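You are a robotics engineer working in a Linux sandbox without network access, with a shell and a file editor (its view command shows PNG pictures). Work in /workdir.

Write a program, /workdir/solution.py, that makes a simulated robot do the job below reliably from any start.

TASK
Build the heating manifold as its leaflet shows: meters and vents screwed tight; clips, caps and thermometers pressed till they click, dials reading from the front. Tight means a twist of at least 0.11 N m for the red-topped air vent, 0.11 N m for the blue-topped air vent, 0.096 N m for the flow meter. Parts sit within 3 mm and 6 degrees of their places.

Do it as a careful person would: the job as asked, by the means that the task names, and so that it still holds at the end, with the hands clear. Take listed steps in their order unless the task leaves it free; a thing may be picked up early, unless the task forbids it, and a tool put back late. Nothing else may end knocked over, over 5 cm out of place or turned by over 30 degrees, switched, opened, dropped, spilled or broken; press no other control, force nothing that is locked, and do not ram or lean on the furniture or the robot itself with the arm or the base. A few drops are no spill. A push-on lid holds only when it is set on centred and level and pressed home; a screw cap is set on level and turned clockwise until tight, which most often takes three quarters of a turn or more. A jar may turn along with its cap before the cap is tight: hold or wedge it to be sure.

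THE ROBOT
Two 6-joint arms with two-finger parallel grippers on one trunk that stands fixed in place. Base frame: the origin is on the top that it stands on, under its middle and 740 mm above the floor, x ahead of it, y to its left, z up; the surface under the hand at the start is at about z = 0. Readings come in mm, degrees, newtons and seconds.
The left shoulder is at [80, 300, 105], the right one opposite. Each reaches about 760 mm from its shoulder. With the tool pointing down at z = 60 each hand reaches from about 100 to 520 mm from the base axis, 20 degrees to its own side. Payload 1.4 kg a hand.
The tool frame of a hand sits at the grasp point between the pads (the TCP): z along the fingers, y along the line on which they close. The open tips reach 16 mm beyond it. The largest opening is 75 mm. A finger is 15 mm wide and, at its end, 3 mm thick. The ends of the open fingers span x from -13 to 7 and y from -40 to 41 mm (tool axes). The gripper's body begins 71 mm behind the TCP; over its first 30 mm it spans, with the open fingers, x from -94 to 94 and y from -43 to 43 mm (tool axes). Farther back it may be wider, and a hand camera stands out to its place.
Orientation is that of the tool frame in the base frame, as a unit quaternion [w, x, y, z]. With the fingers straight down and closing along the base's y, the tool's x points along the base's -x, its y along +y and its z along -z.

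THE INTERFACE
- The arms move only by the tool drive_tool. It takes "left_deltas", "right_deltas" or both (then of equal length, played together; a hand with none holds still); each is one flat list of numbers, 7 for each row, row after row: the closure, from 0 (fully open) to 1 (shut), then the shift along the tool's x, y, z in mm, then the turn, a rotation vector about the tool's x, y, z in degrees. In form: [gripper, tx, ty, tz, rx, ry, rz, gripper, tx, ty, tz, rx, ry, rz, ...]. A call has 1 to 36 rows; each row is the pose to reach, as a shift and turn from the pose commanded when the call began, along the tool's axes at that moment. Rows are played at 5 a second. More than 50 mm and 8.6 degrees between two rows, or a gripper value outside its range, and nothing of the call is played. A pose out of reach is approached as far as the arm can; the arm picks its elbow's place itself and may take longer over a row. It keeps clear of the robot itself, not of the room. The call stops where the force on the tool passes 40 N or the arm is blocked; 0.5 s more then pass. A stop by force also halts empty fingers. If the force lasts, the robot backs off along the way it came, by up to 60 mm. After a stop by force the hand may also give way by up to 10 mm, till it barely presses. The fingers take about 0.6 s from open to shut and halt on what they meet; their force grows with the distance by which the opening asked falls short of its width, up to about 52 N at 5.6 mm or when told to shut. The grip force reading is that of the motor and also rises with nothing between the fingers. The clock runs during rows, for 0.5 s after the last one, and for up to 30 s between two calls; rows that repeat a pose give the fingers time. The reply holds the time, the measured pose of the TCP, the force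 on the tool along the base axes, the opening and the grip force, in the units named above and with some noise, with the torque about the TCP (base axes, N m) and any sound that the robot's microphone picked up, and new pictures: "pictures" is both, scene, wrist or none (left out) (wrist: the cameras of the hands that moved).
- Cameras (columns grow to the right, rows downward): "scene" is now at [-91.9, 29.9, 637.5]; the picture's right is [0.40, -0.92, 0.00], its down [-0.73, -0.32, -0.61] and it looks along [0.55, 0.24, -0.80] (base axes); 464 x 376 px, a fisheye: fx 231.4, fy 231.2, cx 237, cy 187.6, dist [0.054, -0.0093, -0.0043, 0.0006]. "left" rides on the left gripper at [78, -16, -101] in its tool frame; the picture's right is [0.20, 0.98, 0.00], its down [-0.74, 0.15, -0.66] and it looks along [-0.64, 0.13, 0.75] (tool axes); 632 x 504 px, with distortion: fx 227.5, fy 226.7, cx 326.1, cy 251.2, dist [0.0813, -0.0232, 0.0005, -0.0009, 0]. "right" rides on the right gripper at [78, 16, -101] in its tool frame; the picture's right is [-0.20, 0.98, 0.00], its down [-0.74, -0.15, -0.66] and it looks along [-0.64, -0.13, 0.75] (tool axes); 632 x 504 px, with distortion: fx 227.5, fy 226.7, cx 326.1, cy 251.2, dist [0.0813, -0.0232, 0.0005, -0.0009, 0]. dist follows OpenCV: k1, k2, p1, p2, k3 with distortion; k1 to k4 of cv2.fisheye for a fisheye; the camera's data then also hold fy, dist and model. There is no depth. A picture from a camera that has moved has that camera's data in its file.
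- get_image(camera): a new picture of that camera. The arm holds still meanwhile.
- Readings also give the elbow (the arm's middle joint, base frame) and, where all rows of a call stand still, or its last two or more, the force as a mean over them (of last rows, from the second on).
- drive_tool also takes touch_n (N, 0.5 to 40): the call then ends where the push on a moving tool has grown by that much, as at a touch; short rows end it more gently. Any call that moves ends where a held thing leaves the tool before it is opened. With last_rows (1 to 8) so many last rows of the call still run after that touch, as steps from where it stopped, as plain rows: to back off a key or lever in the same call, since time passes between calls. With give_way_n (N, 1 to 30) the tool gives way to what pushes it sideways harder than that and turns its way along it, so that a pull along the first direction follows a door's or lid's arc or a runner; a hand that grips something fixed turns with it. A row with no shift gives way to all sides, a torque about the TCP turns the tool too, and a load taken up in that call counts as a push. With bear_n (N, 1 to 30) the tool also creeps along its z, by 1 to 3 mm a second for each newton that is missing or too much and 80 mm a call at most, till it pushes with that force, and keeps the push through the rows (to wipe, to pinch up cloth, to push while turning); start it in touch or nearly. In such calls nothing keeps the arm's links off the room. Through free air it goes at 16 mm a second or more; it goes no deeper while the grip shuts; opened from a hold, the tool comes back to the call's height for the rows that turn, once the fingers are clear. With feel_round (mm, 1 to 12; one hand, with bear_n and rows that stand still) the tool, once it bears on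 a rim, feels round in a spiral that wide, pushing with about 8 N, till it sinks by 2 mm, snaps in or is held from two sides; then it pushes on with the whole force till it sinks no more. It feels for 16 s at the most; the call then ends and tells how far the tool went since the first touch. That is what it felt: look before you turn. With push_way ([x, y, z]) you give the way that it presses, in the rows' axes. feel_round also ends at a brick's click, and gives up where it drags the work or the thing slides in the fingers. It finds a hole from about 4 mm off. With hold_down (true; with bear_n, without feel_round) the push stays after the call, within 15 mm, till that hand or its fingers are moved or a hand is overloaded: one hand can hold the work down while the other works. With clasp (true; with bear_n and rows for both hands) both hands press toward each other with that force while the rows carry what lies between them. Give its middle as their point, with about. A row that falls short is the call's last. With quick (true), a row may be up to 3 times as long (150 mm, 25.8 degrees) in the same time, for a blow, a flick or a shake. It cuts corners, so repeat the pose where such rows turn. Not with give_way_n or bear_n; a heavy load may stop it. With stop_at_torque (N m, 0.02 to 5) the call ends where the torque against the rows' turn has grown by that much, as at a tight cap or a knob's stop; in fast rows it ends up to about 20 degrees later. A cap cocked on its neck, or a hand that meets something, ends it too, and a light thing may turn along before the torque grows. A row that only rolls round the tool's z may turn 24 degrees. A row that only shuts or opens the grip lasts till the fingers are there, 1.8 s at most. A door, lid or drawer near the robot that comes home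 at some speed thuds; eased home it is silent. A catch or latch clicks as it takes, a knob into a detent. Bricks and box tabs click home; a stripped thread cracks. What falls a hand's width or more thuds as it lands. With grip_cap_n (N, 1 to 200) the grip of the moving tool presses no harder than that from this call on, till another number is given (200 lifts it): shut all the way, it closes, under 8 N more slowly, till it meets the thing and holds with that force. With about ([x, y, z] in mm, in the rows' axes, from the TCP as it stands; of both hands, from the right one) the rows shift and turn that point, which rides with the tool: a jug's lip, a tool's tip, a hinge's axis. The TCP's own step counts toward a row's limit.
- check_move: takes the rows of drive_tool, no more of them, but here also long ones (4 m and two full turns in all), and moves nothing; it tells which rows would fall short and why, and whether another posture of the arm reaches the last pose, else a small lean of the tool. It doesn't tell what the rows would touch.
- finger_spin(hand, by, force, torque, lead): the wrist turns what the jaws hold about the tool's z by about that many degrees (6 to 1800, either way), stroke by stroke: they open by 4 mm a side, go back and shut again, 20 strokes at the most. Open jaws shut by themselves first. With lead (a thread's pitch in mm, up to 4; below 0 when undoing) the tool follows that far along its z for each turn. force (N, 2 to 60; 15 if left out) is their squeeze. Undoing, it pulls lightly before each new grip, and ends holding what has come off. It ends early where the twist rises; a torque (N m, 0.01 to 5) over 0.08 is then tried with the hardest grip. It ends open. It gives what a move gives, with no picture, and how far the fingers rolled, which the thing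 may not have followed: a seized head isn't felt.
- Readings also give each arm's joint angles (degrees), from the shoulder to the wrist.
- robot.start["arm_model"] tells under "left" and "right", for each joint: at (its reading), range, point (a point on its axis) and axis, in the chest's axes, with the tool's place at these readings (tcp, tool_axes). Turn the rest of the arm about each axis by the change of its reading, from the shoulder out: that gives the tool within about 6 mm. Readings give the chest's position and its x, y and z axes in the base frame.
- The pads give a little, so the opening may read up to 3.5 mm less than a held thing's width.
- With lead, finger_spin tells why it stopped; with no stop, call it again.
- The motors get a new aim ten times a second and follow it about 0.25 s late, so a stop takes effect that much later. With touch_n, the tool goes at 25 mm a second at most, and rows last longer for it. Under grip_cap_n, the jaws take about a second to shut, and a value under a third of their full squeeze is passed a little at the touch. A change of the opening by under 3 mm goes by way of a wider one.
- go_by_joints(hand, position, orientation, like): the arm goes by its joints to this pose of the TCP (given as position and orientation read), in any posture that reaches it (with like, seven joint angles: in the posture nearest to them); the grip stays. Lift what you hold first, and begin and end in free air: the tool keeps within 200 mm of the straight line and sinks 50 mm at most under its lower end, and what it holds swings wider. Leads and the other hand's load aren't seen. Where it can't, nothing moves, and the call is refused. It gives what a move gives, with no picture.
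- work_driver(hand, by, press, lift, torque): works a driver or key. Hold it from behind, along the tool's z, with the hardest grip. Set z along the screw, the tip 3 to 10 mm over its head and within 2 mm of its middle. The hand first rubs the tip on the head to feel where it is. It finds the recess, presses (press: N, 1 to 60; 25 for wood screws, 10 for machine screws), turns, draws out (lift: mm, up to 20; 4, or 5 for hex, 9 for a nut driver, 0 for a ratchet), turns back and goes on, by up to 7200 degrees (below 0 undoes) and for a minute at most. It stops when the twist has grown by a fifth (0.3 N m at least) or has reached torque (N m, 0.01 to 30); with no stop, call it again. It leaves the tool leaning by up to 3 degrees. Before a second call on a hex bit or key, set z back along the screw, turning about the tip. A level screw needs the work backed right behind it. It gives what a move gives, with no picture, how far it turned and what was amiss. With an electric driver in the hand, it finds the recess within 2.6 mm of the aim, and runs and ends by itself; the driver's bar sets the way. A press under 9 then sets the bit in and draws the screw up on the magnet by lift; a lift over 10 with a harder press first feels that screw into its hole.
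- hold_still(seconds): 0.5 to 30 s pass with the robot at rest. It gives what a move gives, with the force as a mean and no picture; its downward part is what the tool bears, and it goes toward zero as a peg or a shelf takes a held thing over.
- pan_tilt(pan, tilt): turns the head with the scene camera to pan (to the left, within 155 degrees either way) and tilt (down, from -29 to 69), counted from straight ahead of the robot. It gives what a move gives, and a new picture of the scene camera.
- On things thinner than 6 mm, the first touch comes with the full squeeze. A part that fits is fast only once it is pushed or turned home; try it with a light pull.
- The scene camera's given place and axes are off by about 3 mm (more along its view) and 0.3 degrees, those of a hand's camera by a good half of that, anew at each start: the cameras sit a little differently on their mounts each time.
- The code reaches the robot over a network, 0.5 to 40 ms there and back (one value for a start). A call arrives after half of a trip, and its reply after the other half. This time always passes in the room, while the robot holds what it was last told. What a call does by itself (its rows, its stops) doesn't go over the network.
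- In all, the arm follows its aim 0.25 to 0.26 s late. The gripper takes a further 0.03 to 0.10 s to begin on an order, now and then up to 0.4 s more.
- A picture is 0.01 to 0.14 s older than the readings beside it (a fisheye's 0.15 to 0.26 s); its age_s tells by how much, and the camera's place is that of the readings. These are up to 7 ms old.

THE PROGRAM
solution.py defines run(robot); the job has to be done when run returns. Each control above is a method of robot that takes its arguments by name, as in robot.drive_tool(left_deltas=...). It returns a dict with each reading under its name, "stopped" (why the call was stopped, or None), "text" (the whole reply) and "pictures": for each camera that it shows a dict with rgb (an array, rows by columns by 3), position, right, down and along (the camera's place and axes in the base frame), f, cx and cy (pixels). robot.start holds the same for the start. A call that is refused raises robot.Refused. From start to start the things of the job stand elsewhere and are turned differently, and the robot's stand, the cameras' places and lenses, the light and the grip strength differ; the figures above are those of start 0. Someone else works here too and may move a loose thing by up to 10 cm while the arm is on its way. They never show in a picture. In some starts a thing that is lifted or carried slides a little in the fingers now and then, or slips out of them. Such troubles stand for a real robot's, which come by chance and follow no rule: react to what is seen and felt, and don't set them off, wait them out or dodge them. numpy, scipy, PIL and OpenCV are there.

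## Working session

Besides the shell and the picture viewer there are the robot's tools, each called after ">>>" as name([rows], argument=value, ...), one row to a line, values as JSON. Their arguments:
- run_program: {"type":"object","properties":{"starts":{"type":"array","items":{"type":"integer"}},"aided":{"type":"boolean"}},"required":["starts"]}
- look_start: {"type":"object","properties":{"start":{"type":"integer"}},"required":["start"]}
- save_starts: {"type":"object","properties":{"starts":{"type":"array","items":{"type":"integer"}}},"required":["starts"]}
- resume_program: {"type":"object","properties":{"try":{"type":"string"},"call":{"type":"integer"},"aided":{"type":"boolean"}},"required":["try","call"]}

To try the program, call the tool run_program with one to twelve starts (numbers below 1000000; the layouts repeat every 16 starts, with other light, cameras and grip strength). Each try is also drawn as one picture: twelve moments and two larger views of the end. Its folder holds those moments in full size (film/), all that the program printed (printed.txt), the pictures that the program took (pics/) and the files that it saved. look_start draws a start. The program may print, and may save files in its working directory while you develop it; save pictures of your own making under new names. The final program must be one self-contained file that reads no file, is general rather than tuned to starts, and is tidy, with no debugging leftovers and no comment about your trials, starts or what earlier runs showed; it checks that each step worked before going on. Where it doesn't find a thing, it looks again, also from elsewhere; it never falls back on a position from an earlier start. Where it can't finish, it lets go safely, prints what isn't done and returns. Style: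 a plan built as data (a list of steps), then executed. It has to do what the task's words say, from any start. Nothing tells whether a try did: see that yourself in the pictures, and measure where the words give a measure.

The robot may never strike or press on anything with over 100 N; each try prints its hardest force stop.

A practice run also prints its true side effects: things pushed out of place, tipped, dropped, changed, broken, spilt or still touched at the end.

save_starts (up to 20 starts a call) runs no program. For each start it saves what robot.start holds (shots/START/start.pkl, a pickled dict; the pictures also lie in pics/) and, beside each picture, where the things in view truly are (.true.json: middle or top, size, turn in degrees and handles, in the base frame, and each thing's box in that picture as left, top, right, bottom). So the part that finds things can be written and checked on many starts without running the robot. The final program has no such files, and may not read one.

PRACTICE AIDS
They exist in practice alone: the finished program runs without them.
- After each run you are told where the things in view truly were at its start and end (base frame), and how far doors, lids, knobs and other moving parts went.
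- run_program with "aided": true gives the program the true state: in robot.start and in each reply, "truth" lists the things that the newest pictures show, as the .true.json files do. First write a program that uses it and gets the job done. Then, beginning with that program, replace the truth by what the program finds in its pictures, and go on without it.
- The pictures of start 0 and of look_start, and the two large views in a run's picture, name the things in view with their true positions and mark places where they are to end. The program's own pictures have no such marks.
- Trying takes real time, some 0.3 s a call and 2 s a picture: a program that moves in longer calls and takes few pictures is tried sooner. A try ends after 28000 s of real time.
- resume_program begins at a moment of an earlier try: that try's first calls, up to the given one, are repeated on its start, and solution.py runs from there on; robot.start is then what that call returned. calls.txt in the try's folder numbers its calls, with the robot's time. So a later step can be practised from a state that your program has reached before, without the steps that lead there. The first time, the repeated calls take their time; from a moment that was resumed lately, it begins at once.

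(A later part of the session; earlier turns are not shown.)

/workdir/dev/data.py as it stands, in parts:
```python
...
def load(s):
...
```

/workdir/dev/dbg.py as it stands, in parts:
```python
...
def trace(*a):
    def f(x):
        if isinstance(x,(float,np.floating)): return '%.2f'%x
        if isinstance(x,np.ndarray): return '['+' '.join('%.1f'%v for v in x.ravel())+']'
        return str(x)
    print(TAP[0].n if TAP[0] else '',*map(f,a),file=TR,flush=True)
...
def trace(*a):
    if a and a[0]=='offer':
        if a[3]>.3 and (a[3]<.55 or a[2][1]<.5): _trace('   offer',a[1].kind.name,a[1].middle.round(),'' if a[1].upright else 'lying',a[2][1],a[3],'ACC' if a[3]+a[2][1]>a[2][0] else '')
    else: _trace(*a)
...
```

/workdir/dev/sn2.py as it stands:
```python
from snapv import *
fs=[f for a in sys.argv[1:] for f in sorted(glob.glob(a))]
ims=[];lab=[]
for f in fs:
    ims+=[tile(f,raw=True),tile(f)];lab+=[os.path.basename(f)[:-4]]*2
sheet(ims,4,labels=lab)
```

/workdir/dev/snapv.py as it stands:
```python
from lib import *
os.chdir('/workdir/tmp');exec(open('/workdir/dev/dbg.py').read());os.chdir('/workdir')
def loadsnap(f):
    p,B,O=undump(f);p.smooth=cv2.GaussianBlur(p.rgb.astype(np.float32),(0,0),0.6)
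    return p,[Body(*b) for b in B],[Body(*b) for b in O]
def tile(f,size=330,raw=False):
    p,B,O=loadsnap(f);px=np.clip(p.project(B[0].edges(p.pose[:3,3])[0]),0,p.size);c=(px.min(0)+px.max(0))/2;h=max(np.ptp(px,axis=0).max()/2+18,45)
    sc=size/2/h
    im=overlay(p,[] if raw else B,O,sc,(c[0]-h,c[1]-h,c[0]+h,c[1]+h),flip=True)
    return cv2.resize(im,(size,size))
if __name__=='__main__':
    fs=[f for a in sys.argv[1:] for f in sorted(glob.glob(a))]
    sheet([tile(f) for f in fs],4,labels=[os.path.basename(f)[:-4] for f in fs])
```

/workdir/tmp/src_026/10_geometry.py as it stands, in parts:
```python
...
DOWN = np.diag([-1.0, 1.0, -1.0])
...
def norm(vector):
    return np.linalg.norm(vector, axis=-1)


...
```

>>> run_program(starts=[144,145,146,148,149,151,152,153,155,156,158,160], aided=false)

```text
start 144: the program ran to its end; ended at 1390 s after 658 calls; force stops 0; side effects: none; picture: runs/027_start144/film.png
truly, at the start (base frame, mm): red-ended manifold bar middle [364.0, 610.0, 42.0], turned 0.0 degrees; blue-ended manifold bar middle [263.0, 718.0, 37.0], turned 11.0 degrees; valve insert middle [536.0, -78.0, 10.0], turned -94.0 degrees; valve insert middle [225.0, -248.0, 15.0], turned -29.0 degrees; bar clip middle [265.0, 13.0, 42.0], turned -90.0 degrees; bar clip middle [265.0, -49.0, 42.0], turned -90.0 degrees; bar clip middle [250.0, -101.0, 42.0], turned 91.0 degrees; bar clip middle [265.0, -173.0, 42.0], turned -90.0 degrees; flow meter middle [400.0, 13.0, 38.0], turned -90.0 degrees; flow meter middle [400.0, -49.0, 38.0], turned -90.0 degrees; flow meter middle [400.0, -111.0, 38.0], turned -90.0 degrees; valve cap middle [467.0, 13.0, 32.0], turned -90.0 degrees; valve cap middle [458.0, -39.0, 32.0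], turned -56.0 degrees; valve cap middle [455.0, -104.0, 32.0], turned 100.0 degrees; red-topped air vent middle [644.0, -124.0, 30.0], turned 58.0 degrees; blue-topped air vent middle [124.0, -175.0, 30.0], turned -77.0 degrees
truly, at the end (base frame, mm): red-ended manifold bar middle [383.0, 232.0, 49.0], turned -90.0 degrees; blue-ended manifold bar middle [287.0, 232.0, 49.0], turned -90.0 degrees; bar clip middle [383.0, 315.0, 45.0], turned 90.0 degrees; bar clip middle [383.0, 145.0, 45.0], turned -90.0 degrees; bar clip middle [287.0, 315.0, 45.0], turned 90.0 degrees; bar clip middle [287.0, 145.0, 45.0], turned -90.0 degrees; flow meter middle [383.0, 231.0, 94.0], turned -90.0 degrees; flow meter middle [383.0, 281.0, 94.0], turned -91.0 degrees; flow meter middle [383.0, 181.0, 94.0], turned -46.0 degrees; valve cap middle [287.0, 230.0, 84.0], turned -58.0 degrees; valve cap middle [287.0, 280.0, 84.0], turned -56.0 degrees; valve cap middle [287.0, 180.0, 84.0], turned 115.0 degrees; red-topped air vent middle [382.0, 110.0, 95.0], turned 88.0 degrees; blue-topped air vent middle [286.0, 109.0, 95.0], turned -32.0 degrees; dial thermometer middle [384.0, 352.0, 83.0], turned -90.0 degrees; dial thermometer middle [288.0, 351.0, 83.0], turned -90.0 degrees
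valve cap on the blue bar, pressed till it clicks: the valve cap is not where it was seen
The manifold is built.

start 145: the program ran to its end; ended at 1340 s after 646 calls; force stops 0; side effects: none; picture: runs/027_start145/film.png
truly, at the start (base frame, mm): red-ended manifold bar middle [290.0, 531.0, 37.0], turned -1.0 degrees; blue-ended manifold bar middle [364.0, 330.0, 42.0], turned 0.0 degrees; valve insert middle [151.0, -222.0, 15.0], turned -120.0 degrees; bar clip middle [265.0, -187.0, 42.0], turned -90.0 degrees; bar clip middle [273.0, -236.0, 42.0], turned -81.0 degrees; bar clip middle [265.0, -311.0, 42.0], turned -90.0 degrees; bar clip middle [265.0, -373.0, 42.0], turned -90.0 degrees; flow meter middle [400.0, -187.0, 38.0], turned -90.0 degrees; flow meter middle [400.0, -249.0, 38.0], turned -90.0 degrees; flow meter middle [400.0, -311.0, 38.0], turned -90.0 degrees; valve cap middle [467.0, -187.0, 32.0], turned -90.0 degrees; valve cap middle [467.0, -249.0, 32.0], turned -90.0 degrees; valve cap middle [486.0, -317.0, 32.0], turned 86.0 degrees; red-topped air vent middle [279.0, -465.0, 14.0], turned 10.0 degrees; blue-topped air vent middle [552.0, -247.0, 30.0], turned 91.0 degrees; dial thermometer middle [415.0, 252.0, 22.0], turned -90.0 degrees
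truly, at the end (base frame, mm): red-ended manifold bar middle [383.0, 31.0, 49.0], turned -90.0 degrees; blue-ended manifold bar middle [287.0, 31.0, 49.0], turned -90.0 degrees; bar clip middle [383.0, 115.0, 45.0], turned -90.0 degrees; bar clip middle [287.0, 115.0, 45.0], turned -90.0 degrees; bar clip middle [287.0, -55.0, 45.0], turned 90.0 degrees; bar clip middle [383.0, -55.0, 45.0], turned 90.0 degrees; flow meter middle [383.0, -20.0, 94.0], turned -106.0 degrees; flow meter middle [383.0, 80.0, 94.0], turned -45.0 degrees; flow meter middle [383.0, 30.0, 94.0], turned -45.0 degrees; valve cap middle [287.0, -21.0, 84.0], turned -47.0 degrees; valve cap middle [287.0, 79.0, 84.0], turned -61.0 degrees; valve cap middle [287.0, 29.0, 84.0], turned 146.0 degrees; red-topped air vent middle [382.0, -91.0, 95.0], turned 48.0 degrees; blue-topped air vent middle [286.0, -92.0, 95.0], turned 151.0 degrees; dial thermometer middle [384.0, 151.0, 83.0], turned -89.0 degrees; dial thermometer middle [288.0, 150.0, 83.0], turned -90.0 degrees
The manifold is built.

start 146: the program ran to its end; ended at 1311 s after 642 calls; force stops 0; side effects: none; picture: runs/027_start146/film.png
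truly, at the start (base frame, mm): red-ended manifold bar middle [349.0, 306.0, 42.0], turned 2.0 degrees; blue-ended manifold bar middle [351.0, 226.0, 42.0], turned 2.0 degrees; valve insert middle [166.0, -218.0, 15.0], turned -180.0 degrees; valve insert middle [196.0, -306.0, 15.0], turned -34.0 degrees; valve insert middle [162.0, -443.0, 15.0], turned -163.0 degrees; bar clip middle [265.0, -287.0, 42.0], turned -90.0 degrees; bar clip middle [265.0, -349.0, 42.0], turned -90.0 degrees; bar clip middle [265.0, -411.0, 42.0], turned -90.0 degrees; bar clip middle [245.0, -478.0, 42.0], turned -121.0 degrees; flow meter middle [400.0, -287.0, 38.0], turned -90.0 degrees; flow meter middle [400.0, -349.0, 38.0], turned -90.0 degrees; flow meter middle [400.0, -411.0, 38.0], turned -90.0 degrees; valve cap middle [467.0, -287.0, 32.0], turned -90.0 degrees; valve cap middle [448.0, -348.0, 32.0], turned -17.0 degrees; valve cap middle [467.0, -411.0, 32.0], turned -90.0 degrees; red-topped air vent middle [115.0, -520.0, 30.0], turned 68.0 degrees
truly, at the end (base frame, mm): red-ended manifold bar middle [383.0, -69.0, 49.0], turned -90.0 degrees; blue-ended manifold bar middle [287.0, -69.0, 49.0], turned -90.0 degrees; bar clip middle [287.0, -155.0, 45.0], turned -90.0 degrees; bar clip middle [287.0, 15.0, 45.0], turned 90.0 degrees; bar clip middle [383.0, 15.0, 45.0], turned 90.0 degrees; bar clip middle [383.0, -155.0, 45.0], turned 90.0 degrees; flow meter middle [383.0, -70.0, 94.0], turned 0.0 degrees; flow meter middle [383.0, -120.0, 94.0], turned -75.0 degrees; flow meter middle [383.0, -20.0, 94.0], turned 0.0 degrees; valve cap middle [287.0, -120.0, 84.0], turned -30.0 degrees; valve cap middle [287.0, -20.0, 84.0], turned 73.0 degrees; valve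 cap middle [287.0, -70.0, 84.0], turned 14.0 degrees; red-topped air vent middle [382.0, -191.0, 95.0], turned 173.0 degrees; blue-topped air vent middle [286.0, -191.0, 95.0], turned -17.0 degrees; dial thermometer middle [384.0, 51.0, 83.0], turned -89.0 degrees; dial thermometer middle [288.0, 51.0, 83.0], turned -90.0 degrees
red thermometer on the red bar, pressed till it clicks: the red thermometer has shifted
The manifold is built.

start 148: the program ran to its end; ended at 1292 s after 633 calls; force stops 0; side effects: none; picture: runs/027_start148/film.png
truly, at the start (base frame, mm): red-ended manifold bar middle [356.0, 479.0, 42.0], turned -1.0 degrees; blue-ended manifold bar middle [355.0, 399.0, 42.0], turned -1.0 degrees; valve insert middle [200.0, -175.0, 15.0], turned 146.0 degrees; valve insert middle [279.0, -414.0, 15.0], turned 89.0 degrees; valve insert middle [186.0, 5.0, 15.0], turned -109.0 degrees; bar clip middle [276.0, -129.0, 42.0], turned 164.0 degrees; bar clip middle [265.0, -199.0, 42.0], turned -90.0 degrees; bar clip middle [265.0, -261.0, 42.0], turned -90.0 degrees; bar clip middle [265.0, -323.0, 42.0], turned -90.0 degrees; flow meter middle [400.0, -137.0, 38.0], turned -90.0 degrees; flow meter middle [400.0, -199.0, 38.0], turned -90.0 degrees; flow meter middle [400.0, -261.0, 38.0], turned -90.0 degrees; valve cap middle [485.0, -131.0, 32.0], turned -94.0 degrees; valve cap middle [467.0, -199.0, 32.0], turned -90.0 degrees; valve cap middle [467.0, -261.0, 32.0], turned -90.0 degrees; red-topped air vent middle [483.0, -58.0, 30.0], turned 158.0 degrees
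truly, at the end (base frame, mm): red-ended manifold bar middle [383.0, 82.0, 49.0], turned -90.0 degrees; blue-ended manifold bar middle [287.0, 81.0, 49.0], turned -90.0 degrees; bar clip middle [383.0, 165.0, 45.0], turned 90.0 degrees; bar clip middle [383.0, -5.0, 45.0], turned -90.0 degrees; bar clip middle [287.0, 165.0, 45.0], turned -90.0 degrees; bar clip middle [287.0, -5.0, 45.0], turned 90.0 degrees; flow meter middle [383.0, 130.0, 94.0], turned -76.0 degrees; flow meter middle [383.0, 80.0, 94.0], turned -30.0 degrees; flow meter middle [383.0, 30.0, 94.0], turned -30.0 degrees; valve cap middle [287.0, 80.0, 84.0], turned -49.0 degrees; valve cap middle [287.0, 130.0, 84.0], turned -75.0 degrees; valve cap middle [287.0, 30.0, 84.0], turned -31.0 degrees; red-topped air vent middle [382.0, -41.0, 95.0], turned 157.0 degrees; blue-topped air vent middle [286.0, -41.0, 95.0], turned 82.0 degrees; dial thermometer middle [384.0, 201.0, 83.0], turned -88.0 degrees; dial thermometer middle [288.0, 201.0, 83.0], turned -89.0 degrees
The manifold is built.

start 149: the program ran to its end; ended at 1387 s after 665 calls; force stops 0; side effects: none; picture: runs/027_start149/film.png
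truly, at the start (base frame, mm): red-ended manifold bar middle [319.0, 464.0, 42.0], turned 13.0 degrees; blue-ended manifold bar middle [337.0, 386.0, 42.0], turned 13.0 degrees; valve insert middle [475.0, 179.0, 15.0], turned 35.0 degrees; valve insert middle [554.0, -262.0, 15.0], turned 172.0 degrees; valve insert middle [485.0, -23.0, 15.0], turned -145.0 degrees; bar clip middle [265.0, -137.0, 42.0], turned -90.0 degrees; bar clip middle [247.0, -192.0, 42.0], turned 56.0 degrees; bar clip middle [265.0, -261.0, 42.0], turned -90.0 degrees; bar clip middle [251.0, -381.0, 23.0], turned -175.0 degrees; flow meter middle [400.0, -137.0, 38.0], turned -90.0 degrees; flow meter middle [400.0, -199.0, 38.0], turned -90.0 degrees; flow meter middle [400.0, -261.0, 38.0], turned -90.0 degrees; valve cap middle [467.0, -137.0, 32.0], turned -90.0 degrees; valve cap middle [467.0, -199.0, 32.0], turned -90.0 degrees; valve cap middle [467.0, -261.0, 32.0], turned -90.0 degrees; red-topped air vent middle [569.0, -203.0, 30.0], turned -146.0 degrees
truly, at the end (base frame, mm): red-ended manifold bar middle [383.0, 81.0, 49.0], turned -90.0 degrees; blue-ended manifold bar middle [287.0, 82.0, 49.0], turned -90.0 degrees; bar clip middle [383.0, 165.0, 45.0], turned -90.0 degrees; bar clip middle [383.0, -5.0, 45.0], turned 90.0 degrees; bar clip middle [287.0, 165.0, 45.0], turned -89.0 degrees; bar clip middle [287.0, -5.0, 45.0], turned -90.0 degrees; flow meter middle [383.0, 130.0, 94.0], turned -134.0 degrees; flow meter middle [383.0, 80.0, 94.0], turned -14.0 degrees; flow meter middle [383.0, 30.0, 94.0], turned -57.0 degrees; valve cap middle [287.0, 80.0, 84.0], turned -89.0 degrees; valve cap middle [287.0, 130.0, 84.0], turned -60.0 degrees; valve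 cap middle [287.0, 30.0, 84.0], turned 2.0 degrees; red-topped air vent middle [382.0, -41.0, 95.0], turned -101.0 degrees; blue-topped air vent middle [286.0, -41.0, 95.0], turned -179.0 degrees; dial thermometer middle [383.0, 201.0, 83.0], turned -89.0 degrees; dial thermometer middle [287.0, 201.0, 83.0], turned -89.0 degrees
valve cap on the blue bar, pressed till it clicks: the valve cap is not where it was seen
The manifold is built.

start 151: the program ran to its end; ended at 1361 s after 651 calls; force stops 0; side effects: none; picture: runs/027_start151/film.png
truly, at the start (base frame, mm): red-ended manifold bar middle [341.0, 613.0, 42.0], turned 2.0 degrees; blue-ended manifold bar middle [343.0, 533.0, 42.0], turned 2.0 degrees; valve insert middle [139.0, 159.0, 15.0], turned -66.0 degrees; valve insert middle [202.0, 121.0, 15.0], turned -38.0 degrees; valve insert middle [151.0, 81.0, 15.0], turned 38.0 degrees; bar clip middle [265.0, 13.0, 42.0], turned -90.0 degrees; bar clip middle [265.0, -49.0, 42.0], turned -90.0 degrees; bar clip middle [263.0, -95.0, 42.0], turned 95.0 degrees; bar clip middle [257.0, -168.0, 42.0], turned 20.0 degrees; flow meter middle [400.0, 13.0, 38.0], turned -90.0 degrees; flow meter middle [400.0, -49.0, 38.0], turned -90.0 degrees; flow meter middle [400.0, -111.0, 38.0], turned -90.0 degrees; valve cap middle [467.0, 13.0, 32.0], turned -90.0 degrees; valve cap middle [454.0, -57.0, 32.0], turned -29.0 degrees; valve cap middle [467.0, -111.0, 32.0], turned -90.0 degrees; red-topped air vent middle [198.0, -35.0, 30.0], turned -10.0 degrees
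truly, at the end (base frame, mm): red-ended manifold bar middle [383.0, 232.0, 49.0], turned -90.0 degrees; blue-ended manifold bar middle [287.0, 232.0, 49.0], turned -90.0 degrees; bar clip middle [383.0, 315.0, 45.0], turned -90.0 degrees; bar clip middle [383.0, 145.0, 45.0], turned -90.0 degrees; bar clip middle [287.0, 315.0, 45.0], turned 90.0 degrees; bar clip middle [287.0, 145.0, 45.0], turned 90.0 degrees; flow meter middle [383.0, 230.0, 94.0], turned -75.0 degrees; flow meter middle [383.0, 280.0, 94.0], turned -76.0 degrees; flow meter middle [383.0, 180.0, 94.0], turned -105.0 degrees; valve cap middle [287.0, 230.0, 84.0], turned -74.0 degrees; valve cap middle [287.0, 280.0, 84.0], turned -30.0 degrees; valve cap middle [287.0, 180.0, 84.0], turned -45.0 degrees; red-topped air vent middle [382.0, 109.0, 95.0], turned 50.0 degrees; blue-topped air vent middle [286.0, 109.0, 95.0], turned 98.0 degrees; dial thermometer middle [384.0, 351.0, 83.0], turned -90.0 degrees; dial thermometer middle [288.0, 351.0, 83.0], turned -90.0 degrees
The manifold is built.

start 152: the program ran to its end; ended at 1470 s after 706 calls; force stops 0; side effects: none; picture: runs/027_start152/film.png
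truly, at the start (base frame, mm): red-ended manifold bar middle [336.0, 604.0, 42.0], turned 2.0 degrees; blue-ended manifold bar middle [338.0, 524.0, 42.0], turned 2.0 degrees; valve insert middle [457.0, 138.0, 15.0], turned -93.0 degrees; valve insert middle [363.0, -231.0, 15.0], turned -3.0 degrees; bar clip middle [247.0, 5.0, 42.0], turned 143.0 degrees; bar clip middle [265.0, -49.0, 42.0], turned -90.0 degrees; bar clip middle [261.0, -99.0, 42.0], turned -99.0 degrees; bar clip middle [265.0, -173.0, 42.0], turned -90.0 degrees; flow meter middle [400.0, 13.0, 38.0], turned -90.0 degrees; flow meter middle [400.0, -49.0, 38.0], turned -90.0 degrees; flow meter middle [400.0, -111.0, 38.0], turned -90.0 degrees; valve cap middle [467.0, 13.0, 32.0], turned -90.0 degrees; valve cap middle [467.0, -49.0, 32.0], turned -90.0 degrees; valve cap middle [467.0, -111.0, 32.0], turned -90.0 degrees; red-topped air vent middle [603.0, -127.0, 30.0], turned 135.0 degrees; blue-topped air vent middle [145.0, -164.0, 30.0], turned -23.0 degrees
truly, at the end (base frame, mm): red-ended manifold bar middle [383.0, 232.0, 49.0], turned -90.0 degrees; blue-ended manifold bar middle [287.0, 231.0, 49.0], turned -90.0 degrees; bar clip middle [383.0, 145.0, 45.0], turned 90.0 degrees; bar clip middle [383.0, 315.0, 45.0], turned 90.0 degrees; bar clip middle [287.0, 315.0, 45.0], turned -90.0 degrees; bar clip middle [287.0, 145.0, 45.0], turned -90.0 degrees; flow meter middle [383.0, 281.0, 94.0], turned -61.0 degrees; flow meter middle [383.0, 231.0, 94.0], turned -91.0 degrees; flow meter middle [383.0, 181.0, 94.0], turned -16.0 degrees; valve cap middle [287.0, 230.0, 84.0], turned -75.0 degrees; valve cap middle [287.0, 280.0, 84.0], turned 31.0 degrees; valve cap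 middle [287.0, 180.0, 84.0], turned -41.0 degrees; red-topped air vent middle [382.0, 110.0, 95.0], turned 164.0 degrees; blue-topped air vent middle [286.0, 109.0, 95.0], turned 37.0 degrees; dial thermometer middle [384.0, 352.0, 83.0], turned -91.0 degrees; dial thermometer middle [287.0, 351.0, 83.0], turned -90.0 degrees
valve insert on the blue bar, set in: the arm was stopped on its way
valve cap on the blue bar, pressed till it clicks: the valve cap is not where it was seen
blue thermometer on the blue bar, pressed till it clicks: the blue thermometer has shifted
The manifold is built.

start 153: the program ran to its end; ended at 1365 s after 671 calls; force stops 0; side effects: none; picture: runs/027_start153/film.png
truly, at the start (base frame, mm): red-ended manifold bar middle [338.0, 528.0, 42.0], turned 0.0 degrees; blue-ended manifold bar middle [339.0, 448.0, 42.0], turned 0.0 degrees; valve insert middle [229.0, -362.0, 15.0], turned 164.0 degrees; bar clip middle [248.0, -84.0, 42.0], turned 67.0 degrees; bar clip middle [265.0, -149.0, 42.0], turned -90.0 degrees; bar clip middle [263.0, -194.0, 42.0], turned 175.0 degrees; bar clip middle [265.0, -273.0, 42.0], turned -90.0 degrees; flow meter middle [400.0, -87.0, 38.0], turned -90.0 degrees; flow meter middle [400.0, -149.0, 38.0], turned -90.0 degrees; flow meter middle [400.0, -211.0, 38.0], turned -90.0 degrees; valve cap middle [467.0, -87.0, 32.0], turned -90.0 degrees; valve cap middle [467.0, -149.0, 32.0], turned -90.0 degrees; valve cap middle [467.0, -211.0, 32.0], turned -90.0 degrees; red-topped air vent middle [569.0, -125.0, 30.0], turned -139.0 degrees; blue-topped air vent middle [565.0, -263.0, 14.0], turned 90.0 degrees; dial thermometer middle [390.0, 370.0, 22.0], turned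 -90.0 degrees
truly, at the end (base frame, mm): red-ended manifold bar middle [383.0, 132.0, 49.0], turned -90.0 degrees; blue-ended manifold bar middle [287.0, 131.0, 49.0], turned -90.0 degrees; bar clip middle [383.0, 45.0, 45.0], turned 90.0 degrees; bar clip middle [383.0, 215.0, 45.0], turned 91.0 degrees; bar clip middle [287.0, 215.0, 45.0], turned 90.0 degrees; bar clip middle [287.0, 45.0, 45.0], turned -90.0 degrees; flow meter middle [383.0, 131.0, 94.0], turned -105.0 degrees; flow meter middle [383.0, 181.0, 94.0], turned -30.0 degrees; flow meter middle [383.0, 81.0, 94.0], turned -31.0 degrees; valve cap middle [287.0, 80.0, 84.0], turned -61.0 degrees; valve cap middle [287.0, 130.0, 84.0], turned -89.0 degrees; valve cap middle [287.0, 180.0, 84.0], turned -32.0 degrees; red-topped air vent middle [382.0, 10.0, 95.0], turned -110.0 degrees; blue-topped air vent middle [286.0, 9.0, 95.0], turned 156.0 degrees; dial thermometer middle [383.0, 252.0, 83.0], turned -89.0 degrees; dial thermometer middle [288.0, 250.0, 83.0], turned -90.0 degrees
The manifold is built.

start 155: the program ran to its end; ended at 1380 s after 659 calls; force stops 0; side effects: none; picture: runs/027_start155/film.png
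truly, at the start (base frame, mm): red-ended manifold bar middle [296.0, 701.0, 37.0], turned 143.0 degrees; blue-ended manifold bar middle [301.0, 530.0, 42.0], turned 5.0 degrees; valve insert middle [196.0, -258.0, 15.0], turned 173.0 degrees; valve insert middle [426.0, 301.0, 15.0], turned 43.0 degrees; valve insert middle [51.0, -162.0, 15.0], turned -47.0 degrees; bar clip middle [215.0, 13.0, 42.0], turned -90.0 degrees; bar clip middle [215.0, -49.0, 42.0], turned -90.0 degrees; bar clip middle [215.0, -111.0, 42.0], turned -90.0 degrees; bar clip middle [197.0, -166.0, 42.0], turned -55.0 degrees; flow meter middle [350.0, 13.0, 38.0], turned -90.0 degrees; flow meter middle [350.0, -49.0, 38.0], turned -90.0 degrees; flow meter middle [350.0, -111.0, 38.0], turned -90.0 degrees; valve cap middle [417.0, 13.0, 32.0], turned -90.0 degrees; valve cap middle [417.0, -49.0, 32.0], turned -90.0 degrees; valve cap middle [417.0, -111.0, 32.0], turned -90.0 degrees; red-topped air vent middle [587.0, -122.0, 30.0], turned -89.0 degrees
truly, at the end (base frame, mm): red-ended manifold bar middle [333.0, 232.0, 49.0], turned -90.0 degrees; blue-ended manifold bar middle [237.0, 231.0, 49.0], turned -90.0 degrees; bar clip middle [333.0, 315.0, 45.0], turned -90.0 degrees; bar clip middle [333.0, 145.0, 45.0], turned -90.0 degrees; bar clip middle [237.0, 315.0, 45.0], turned -90.0 degrees; bar clip middle [237.0, 145.0, 45.0], turned -90.0 degrees; flow meter middle [333.0, 230.0, 94.0], turned -74.0 degrees; flow meter middle [333.0, 280.0, 94.0], turned -30.0 degrees; flow meter middle [333.0, 180.0, 94.0], turned -91.0 degrees; valve cap middle [237.0, 180.0, 84.0], turned -106.0 degrees; valve cap middle [237.0, 280.0, 84.0], turned -106.0 degrees; valve cap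 middle [237.0, 230.0, 84.0], turned -60.0 degrees; red-topped air vent middle [332.0, 109.0, 95.0], turned -43.0 degrees; blue-topped air vent middle [236.0, 109.0, 95.0], turned -143.0 degrees; dial thermometer middle [334.0, 351.0, 83.0], turned -90.0 degrees; dial thermometer middle [238.0, 350.0, 83.0], turned -90.0 degrees
valve insert on the blue bar, set in: the valve insert is not where it was seen
valve cap on the blue bar, pressed till it clicks: the valve cap is not where it was seen
The manifold is built.

start 156: the program ran to its end; ended at 1373 s after 686 calls; force stops 0; side effects: none; picture: runs/027_start156/film.png
truly, at the start (base frame, mm): red-ended manifold bar middle [331.0, 630.0, 42.0], turned 4.0 degrees; blue-ended manifold bar middle [336.0, 550.0, 42.0], turned 4.0 degrees; valve insert middle [469.0, -236.0, 15.0], turned 95.0 degrees; valve insert middle [598.0, -68.0, 15.0], turned 174.0 degrees; valve insert middle [540.0, -197.0, 15.0], turned 36.0 degrees; bar clip middle [265.0, 13.0, 42.0], turned -90.0 degrees; bar clip middle [282.0, -44.0, 42.0], turned 113.0 degrees; bar clip middle [265.0, -111.0, 42.0], turned -90.0 degrees; bar clip middle [279.0, -180.0, 42.0], turned 32.0 degrees; flow meter middle [400.0, 13.0, 38.0], turned -90.0 degrees; flow meter middle [400.0, -49.0, 38.0], turned -90.0 degrees; flow meter middle [400.0, -111.0, 38.0], turned -90.0 degrees; valve cap middle [467.0, 13.0, 32.0], turned -90.0 degrees; valve cap middle [467.0, -49.0, 32.0], turned -90.0 degrees; valve cap middle [467.0, -111.0, 32.0], turned -90.0 degrees; red-topped air vent middle [556.0, -141.0, 30.0], turned -80.0 degrees
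truly, at the end (base frame, mm): red-ended manifold bar middle [383.0, 232.0, 49.0], turned -90.0 degrees; blue-ended manifold bar middle [287.0, 231.0, 49.0], turned -90.0 degrees; bar clip middle [287.0, 315.0, 45.0], turned -90.0 degrees; bar clip middle [383.0, 145.0, 45.0], turned 90.0 degrees; bar clip middle [383.0, 315.0, 45.0], turned -90.0 degrees; bar clip middle [287.0, 145.0, 45.0], turned 90.0 degrees; flow meter middle [383.0, 231.0, 94.0], turned -75.0 degrees; flow meter middle [383.0, 281.0, 94.0], turned -91.0 degrees; flow meter middle [383.0, 181.0, 94.0], turned -30.0 degrees; valve cap middle [287.0, 229.0, 84.0], turned -90.0 degrees; valve cap middle [287.0, 279.0, 84.0], turned -90.0 degrees; valve cap middle [287.0, 179.0, 84.0], turned -45.0 degrees; red-topped air vent middle [382.0, 110.0, 95.0], turned -6.0 degrees; blue-topped air vent middle [286.0, 108.0, 95.0], turned -20.0 degrees; dial thermometer middle [384.0, 352.0, 83.0], turned -90.0 degrees; dial thermometer middle [288.0, 350.0, 83.0], turned -89.0 degrees
valve insert on the blue bar, set in: the valve insert is not where it was seen
valve insert on the blue bar, set in: the valve insert is not where it was seen
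valve insert on the blue bar, set in: the part does not go in
The manifold is built.

start 158: the program ran to its end; ended at 2123 s after 1037 calls; force stops 0; side effects: none; picture: runs/027_start158/film.png
truly, at the start (base frame, mm): red-ended manifold bar middle [336.0, 511.0, 42.0], turned 2.0 degrees; blue-ended manifold bar middle [339.0, 431.0, 42.0], turned 2.0 degrees; valve insert middle [161.0, -243.0, 15.0], turned 172.0 degrees; valve insert middle [335.0, -149.0, 20.0], turned -90.0 degrees; valve insert middle [372.0, -321.0, 15.0], turned 176.0 degrees; bar clip middle [265.0, -87.0, 42.0], turned -90.0 degrees; bar clip middle [265.0, -149.0, 42.0], turned -90.0 degrees; bar clip middle [265.0, -211.0, 42.0], turned -90.0 degrees; bar clip middle [265.0, -273.0, 42.0], turned -90.0 degrees; flow meter middle [400.0, -87.0, 38.0], turned -90.0 degrees; flow meter middle [400.0, -149.0, 38.0], turned -90.0 degrees; flow meter middle [400.0, -211.0, 38.0], turned -90.0 degrees; valve cap middle [467.0, -87.0, 32.0], turned -90.0 degrees; valve cap middle [467.0, -149.0, 32.0], turned -90.0 degrees; valve cap middle [485.0, -214.0, 32.0], turned -1.0 degrees; red-topped air vent middle [260.0, -350.0, 30.0], turned -81.0 degrees
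truly, at the end (base frame, mm): red-ended manifold bar middle [383.0, 132.0, 49.0], turned -90.0 degrees; blue-ended manifold bar middle [287.0, 131.0, 49.0], turned -90.0 degrees; valve insert middle [286.0, 81.0, 86.0], turned -143.0 degrees; bar clip middle [383.0, 215.0, 45.0], turned 90.0 degrees; bar clip middle [383.0, 45.0, 45.0], turned -90.0 degrees; bar clip middle [287.0, 215.0, 45.0], turned -90.0 degrees; bar clip middle [287.0, 45.0, 45.0], turned -90.0 degrees; flow meter middle [383.0, 131.0, 94.0], turned -120.0 degrees; flow meter middle [383.0, 181.0, 94.0], turned -91.0 degrees; flow meter middle [383.0, 81.0, 94.0], turned -31.0 degrees; valve cap middle [177.0, 3.0, 15.0], turned 151.0 degrees; valve cap middle [287.0, 180.0, 84.0], turned -45.0 degrees; valve cap middle [287.0, 130.0, 84.0], turned 74.0 degrees; red-topped air vent middle [260.0, -350.0, 30.0], turned -81.0 degrees; blue-topped air vent middle [577.0, -184.0, 30.0], turned -39.0 degrees; dial thermometer middle [392.0, 355.0, 22.0], turned -88.0 degrees
valve insert on the blue bar, set in: the valve insert slipped out of the fingers
valve insert on the blue bar, set in: the valve insert slipped out of the fingers
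valve insert on the blue bar, set in: the valve insert has shifted
valve insert on the blue bar, set in: the valve insert has shifted
valve insert on the blue bar, set in: the valve insert is not where it was seen
valve insert on the blue bar, set in: the valve insert is not where it was seen
valve insert on the blue bar, set in: the valve insert has shifted
valve insert on the blue bar, set in: the valve insert has shifted
valve cap on the blue bar, pressed till it clicks: the part does not go in
valve cap on the blue bar, pressed till it clicks: the part does not go in
valve cap on the blue bar, pressed till it clicks: the part does not go in
valve cap on the blue bar, pressed till it clicks: the part does not go in
valve cap on the blue bar, pressed till it clicks: the part does not go in
valve cap on the blue bar, pressed till it clicks: the part does not go in
valve cap on the blue bar, pressed till it clicks: the part does not go in
valve cap on the blue bar, pressed till it clicks: the part does not go in
valve cap on the blue bar, pressed till it clicks: the part does not go in
valve cap on the blue bar, pressed till it clicks: the part does not go in
Stopping: it did not work in several attempts
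Not done: valve cap on the blue bar, pressed till it clicks
Not done: red vent on the red bar, screwed tight
Not done: blue vent on the blue bar, screwed tight
Not done: red thermometer on the red bar, pressed till it clicks
Not done: blue thermometer on the blue bar, pressed till it clicks

start 160: the program ran to its end; ended at 1386 s after 665 calls; force stops 0; side effects: none; picture: runs/027_start160/film.png
truly, at the start (base frame, mm): red-ended manifold bar middle [364.0, 610.0, 42.0], turned 0.0 degrees; blue-ended manifold bar middle [263.0, 718.0, 37.0], turned 11.0 degrees; valve insert middle [536.0, -78.0, 10.0], turned -94.0 degrees; valve insert middle [225.0, -248.0, 15.0], turned -29.0 degrees; bar clip middle [265.0, 13.0, 42.0], turned -90.0 degrees; bar clip middle [265.0, -49.0, 42.0], turned -90.0 degrees; bar clip middle [250.0, -101.0, 42.0], turned 91.0 degrees; bar clip middle [265.0, -173.0, 42.0], turned -90.0 degrees; flow meter middle [400.0, 13.0, 38.0], turned -90.0 degrees; flow meter middle [400.0, -49.0, 38.0], turned -90.0 degrees; flow meter middle [400.0, -111.0, 38.0], turned -90.0 degrees; valve cap middle [467.0, 13.0, 32.0], turned -90.0 degrees; valve cap middle [458.0, -39.0, 32.0], turned -56.0 degrees; valve cap middle [455.0, -104.0, 32.0], turned 100.0 degrees; red-topped air vent middle [644.0, -124.0, 30.0], turned 58.0 degrees; blue-topped air vent middle [124.0, -175.0, 30.0], turned -77.0 degrees
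truly, at the end (base frame, mm): red-ended manifold bar middle [383.0, 232.0, 49.0], turned -90.0 degrees; blue-ended manifold bar middle [287.0, 232.0, 49.0], turned -90.0 degrees; bar clip middle [383.0, 315.0, 45.0], turned 90.0 degrees; bar clip middle [383.0, 145.0, 45.0], turned -90.0 degrees; bar clip middle [287.0, 315.0, 45.0], turned 90.0 degrees; bar clip middle [287.0, 145.0, 45.0], turned -90.0 degrees; flow meter middle [383.0, 231.0, 94.0], turned -90.0 degrees; flow meter middle [383.0, 281.0, 94.0], turned -45.0 degrees; flow meter middle [383.0, 181.0, 94.0], turned -45.0 degrees; valve cap middle [287.0, 231.0, 84.0], turned -15.0 degrees; valve cap middle [287.0, 281.0, 84.0], turned -56.0 degrees; valve cap middle [287.0, 181.0, 84.0], turned 116.0 degrees; red-topped air vent middle [382.0, 110.0, 95.0], turned 89.0 degrees; blue-topped air vent middle [286.0, 110.0, 95.0], turned -31.0 degrees; dial thermometer middle [384.0, 352.0, 83.0], turned -91.0 degrees; dial thermometer middle [288.0, 352.0, 83.0], turned -90.0 degrees
The manifold is built.
```

```bash
cd /workdir; grep -n "####" runs/027_start158/trace.txt | sed -n 10,13p; awk '/#### 11/,/#### 12/' runs/027_start158/trace.txt | grep -v "offer\|came" | cut -c1-135
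```

```text
213:363 #### 9 valve insert on the blue bar, set in t=803
238:392 #### 10 valve insert on the blue bar, set in t=860
251:410 #### 11 valve insert on the blue bar, set in t=899
336:498 #### 12 valve cap on the blue bar, pressed till it clicks t=1112
410 #### 11 valve insert on the blue bar, set in t=899
410 == valve insert [181.7 -234.6 10.0] right 52.50 12.84 True
413 spot 0.40 [-0.1 1.9 0.0 0.0 -0.0 -3.0]
413 recognise 0.39 [-0.0 0.2 0.0 0.0 -0.0 -0.5] [8.5 7.7 6.8 0.0]
415 spot 0.43 [0.4 -0.0 0.0 -0.0 -0.0 2.3]
416 shut 18.80 [1.1 -0.0 -0.4 -0.1 0.0 2.1]
417 TROUBLE the valve insert slipped out of the fingers
418   # stopped in row 2 (right hand): the held thing left the tool 
419 lack 1.00 [202.6 -226.2 85.9] [130.0 -550.0 200.0]
421 hunt ['valve insert'] right [251.8 -252.0 166.7] 2
423 == valve insert [206.7 -223.4 14.2] left 30.00 6.10 True
426 spot 0.19 [-2.2 -2.6 0.0 0.0 0.0 0.0]
426 recognise 0.40 [10.4 -17.3 7.7 -83.2 46.7 97.4] [7.5 7.4 7.2 7.1]
426 TROUBLE the valve insert has shifted
427 == valve insert [207.6 -231.3 10.0] right 45.00 10.41 True
431 spot 0.21 [0.0 3.7 0.0 -0.0 -0.0 -3.1]
431 recognise 0.35 [-21.5 13.4 0.2 0.0 -0.0 -114.6] [7.5 7.3 6.8 5.8]
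431 TROUBLE the valve insert has shifted
432   #  right hand out of reach, approached as far as the arm can: row 9 (row 9: joint 4 at its end (1 is at the shoulder); short by 1
432 == valve insert [207.4 -225.2 10.2] right 67.50 19.45 True
434 spot 0.32 [-0.2 -1.2 0.0 0.0 0.0 2.6]
434 recognise 0.32 [0.0 -0.1 0.0 0.0 -0.0 0.5] [7.4 7.1 7.1 7.0]
434 TROUBLE the valve insert is not where it was seen
438 hunt ['valve insert'] right [251.8 -252.0 166.7] 2
440 == valve insert [206.7 -223.8 14.2] left 22.50 7.77 True
444 spot 0.22 [-1.9 -2.3 0.0 0.0 0.0 0.0]
444 recognise 0.30 [7.5 8.0 7.7 84.9 45.0 -99.4] [7.1 6.9 6.7 6.5]
444 TROUBLE the valve insert is not where it was seen
448 hunt ['valve insert'] right [251.8 -252.0 166.7] 1
450 hunt ['valve insert'] right [367.5 -202.7 166.6] 1
452 hunt ['valve insert'] left [465.0 270.6 163.5] 1
455 hunt ['valve insert'] left [175.5 105.9 157.2] 1
457 hunt ['valve insert'] left [336.3 70.0 159.5] 6
459 == valve insert [204.4 -224.5 14.2] left 37.50 8.91 True
461 spot 0.26 [-2.8 -2.7 0.0 0.0 0.0 0.0]
461 recognise 0.39 [3.8 9.2 7.7 62.1 62.9 -72.7] [8.5 7.9 7.9 7.5]
461 TROUBLE the valve insert has shifted
462 == valve insert [205.6 -232.1 10.0] right 75.00 21.25 True
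465 spot 0.27 [2.5 1.1 0.0 -0.0 -0.0 -3.0]
465 recognise 0.38 [-15.1 -15.5 0.2 -0.0 0.0 127.2] [8.1 7.8 7.3 6.5]
465 TROUBLE the valve insert has shifted
466 == valve insert [204.3 -224.4 10.2] left 60.00 20.42 True
469 spot 0.38 [1.8 3.0 0.0 -0.0 -0.0 -2.5]
469 recognise 0.38 [-0.0 0.1 0.0 -0.0 0.0 -0.6] [8.1 7.9 7.7 7.7]
471 spot 0.30 [-0.8 -0.6 0.0 -0.0 0.0 -0.5]
472 shut 18.40 [-0.2 -1.0 -1.7 0.1 0.1 -0.3]
475 gauge [2.9 3.0 2.7] [0.6 -0.0 -0.8 0.0 -2.2 -0.0]
479 sink 1 [0.3 -3.3 13.1 -0.6 -0.3 -0.1]
480 sink 2 [-0.3 -0.7 13.3 -0.4 0.2 -0.2]
481 sink 3 [-0.4 -2.1 13.3 -0.6 0.0 -0.6]
484 gauge [2.7 3.0 3.1] [11.4 -0.0 0.7 -0.0 1.1 0.1]
488 sink 0 [-0.6 -1.4 9.2 -0.3 -0.1 -0.3]
489 sink 0 [-0.7 -1.8 2.2 -0.2 -0.2 -0.3]
490 press 5.00 [-0.9 -1.2 0.9 0.1 0.2 -0.0] 
494 confirm 0.42 [-0.1 -0.1 2.9 0.3 0.1 -0.0] 
496 confirm 0.32 [1.8 1.2 -1.3 -0.1 0.3 -0.0] 
498 confirm 0.36 [0.1 -0.8 -0.6 0.3 0.3 0.0] 
498 checkpoint
498 #### 12 valve cap on the blue bar, pressed till it clicks t=1112
```

```bash
cd /workdir; export OMP_NUM_THREADS=1; awk '/#### 9/,/#### 11/' runs/027_start158/trace.txt | grep -v "offer\|came" | cut -c1-135 | head -24; S=runs/027_start158/snaps; ls $S | awk -F_ '$1>362 && $1<420' | tr '\n' ' '; python dev/sn2.py $S/0413* $S/0415* $S/0426* $S/0475* $S/0494* $S/0498*
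```

```text
363 #### 9 valve insert on the blue bar, set in t=803
363 == valve insert [165.9 -244.2 14.2] left 30.00 6.47 True
365 spot 0.67 [0.7 -0.9 0.0 0.0 0.0 0.0]
367 spot 0.58 [-0.1 -0.5 0.0 0.0 0.0 0.0]
368 shut 18.40 [-0.0 -0.2 -1.7 0.2 0.1 -0.1]
369   # stopped in row 7 (left hand): the held thing left the tool 
369 TROUBLE the valve insert slipped out of the fingers
371 == valve insert [376.4 -321.0 14.2] right 22.50 6.48 True
374 spot 0.60 [1.9 -1.1 0.0 0.0 0.0 0.0]
376 spot 0.62 [0.2 -0.6 0.0 0.0 0.0 0.0]
377 shut 19.00 [-0.7 -1.0 1.5 -0.0 0.1 -0.2]
381 gauge [5.8] [0.5 -0.0 -0.4 0.0 -0.1 -0.0]
385 sink 1 [0.4 -0.2 13.0 0.5 -0.2 0.0]
386 sink 0 [-1.8 0.1 11.3 -0.2 0.7 0.0]
387 sink 0 [-1.6 0.8 5.0 0.4 0.3 0.1]
388 press 5.00 [-1.9 -0.0 1.0 0.5 0.5 -0.0] 
392 confirm 0.61 [-0.3 0.2 0.2 -0.1 -0.1 -0.0] 
392 checkpoint
392 #### 10 valve insert on the blue bar, set in t=860
392 == valve insert [340.6 -150.3 19.9] left -7.50 10.49 True
396 spot 0.65 [-0.5 1.3 0.0 0.0 0.0 0.0]
398 spot 0.49 [0.0 0.0 0.0 0.0 0.0 0.0]
399 shut 18.70 [0.6 0.2 1.4 -0.4 0.1 -0.2]
402 gauge [5.4] [-0.1 -0.1 0.7 0.0 1.0 0.0]
0363_confirm.pkl 0365_spot.pkl 0367_spot.pkl 0374_spot.pkl 0376_spot.pkl 0381_gauge.pkl 0392_confirm.pkl 0396_spot.pkl 0398_spot.pkl 0402_gauge.pkl 0410_confirm.pkl 0413_spot.pkl 0415_spot.pkl 
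```

View /workdir/tmp/a.png

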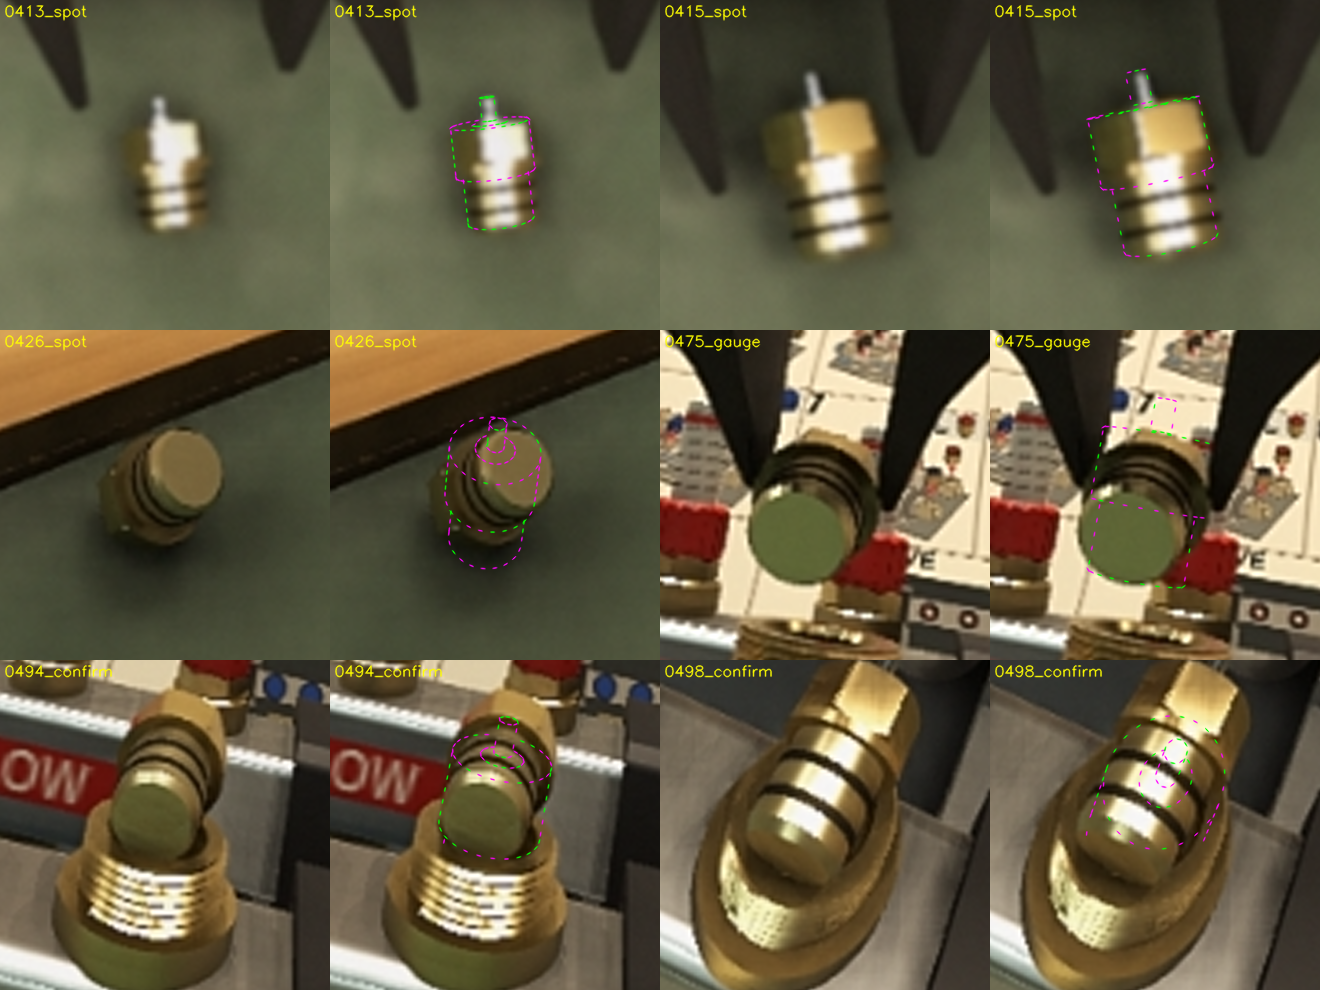

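```bash
cd /workdir; export OMP_NUM_THREADS=1
cat > dev/slips.py <<'E'
import glob,re,numpy as np
def nums(s): return [float(x) for x in re.findall(r'-?\d+\.?\d*',s)]
n=0
for f in sorted(glob.glob('/workdir/runs/0[123]*/trace.txt')):
    kind=None;ev=[];k=0;drop=False
    for l in open(f):
        w=l.split()
        if len(w)<2: continue
        if w[1]=='==': kind=' '.join(l.split('[')[0].split()[2:])
        if w[1]=='shut': k+=1;sh=int(w[0])
        if 'DROPPED' in l: drop=True
        if 'slipped out' in l: ev.append('OUT %s #%d +%d'%(kind,k,int(w[0])-sh))
        if w[1]=='gauge' and not drop:
            g=nums(l.split(']')[1])
            if np.linalg.norm(g[:3])>5.5 or abs(g[4])>7: ev.append('slide %s #%d %.0fmm %.0fdeg'%(kind,k,np.linalg.norm(g[:3]),g[4]))
    n+=k>0
    if ev: print(f.split('/')[-2],k,ev[:6])
print(n)
E
python dev/slips.py; python - <<'E'
import pickle
for n,name,k,r in pickle.load(open('/workdir/runs/027_start158/log.pkl','rb')):
    if n in (368,369,370,416,417,418):
        s=[a for a in k if a.endswith('deltas')]
        s=s[0][:-7] if s else 'left'
        print(n,name,r['time'],r[s+'_position'],r[s+'_gripper_width'],r[s+'_grasp_force'],r.get('heard'),r['stopped'],len(k.get(s+'_deltas',[]))//7)
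E
```

```text
010_start4 3 ['slide clip right 22.50 5.16 True #3 7mm 0deg']
012_start4 1 ['slide flow meter right 15.00 5.18 True #1 6mm -1deg']
015_start2 6 ['slide red bar left 15.00 4.35 True #1 7mm -1deg', 'slide blue bar left 22.50 4.01 True #2 6mm -0deg', 'slide valve cap right 37.50 6.00 True #4 6mm 1deg', 'slide blue thermometer left 15 4.89 True #5 8mm -1deg']
015_start4 6 ['slide red bar left 22.50 4.28 True #1 8mm -0deg', 'slide blue bar left 15.00 4.05 True #2 7mm -1deg', 'slide valve insert left 22.50 5.07 True #3 7mm -0deg', 'slide valve cap right 45.00 7.77 True #4 6mm -0deg', 'slide blue thermometer left 30 5.15 True #5 6mm -2deg', 'slide blue vent left 30.00 4.44 True #6 8mm 1deg']
015_start7 6 ['slide red bar left 15.00 4.30 True #1 6mm -1deg', 'slide blue bar left 15.00 4.14 True #2 6mm -1deg', 'slide valve insert left 15.00 5.13 True #3 7mm 1deg', 'slide valve cap left 37.50 5.95 True #4 196mm -38deg', 'slide blue thermometer left 15 4.79 True #5 8mm -1deg', 'slide blue vent left 22.50 4.09 True #6 8mm 1deg']
019_start24 19 ['slide red bar #1 6mm 1deg']
020_start26 7 ['slide red bar #1 7mm -3deg']
020_start33 8 ['OUT blue bar #2 +1']
021_start43 19 ['slide red bar #1 10mm -1deg', 'slide blue bar #2 6mm -1deg']
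021_start57 22 ['OUT red bar #1 +1']
023_start46 19 ['slide red bar #1 6mm 0deg']
024_start101 6 ['OUT red bar #1 +1']
025_start104 7 ['OUT red bar #3 +1']
027_start158 26 ['slide clip #6 3mm -7deg', 'OUT valve insert #10 +1', 'OUT valve insert #13 +1', 'slide valve insert #14 11mm 1deg']
68
368 drive_tool 813.0 [158.4, -238.1, 33.9] 18.4 53.1 None None 2
369 drive_tool 815.3 [156.1, -225.1, 97.4] 0.0 40.9 None stopped in row 7 (left hand): the held thing left the tool; the commanded pose is now the measured one 7
370 drive_tool 818.0 [153.8, -211.1, 187.3] 0.0 40.8 None None 11
416 drive_tool 915.6 [182.5, -232.0, 17.2] 18.8 52.8 None None 2
417 drive_tool 917.5 [195.0, -227.3, 81.5] 0.0 41.3 None None 7
418 drive_tool 918.3 [195.2, -227.0, 82.4] 0.0 40.6 None stopped in row 2 (right hand): the held thing left the tool; the commanded pose is now the measured one 12
```

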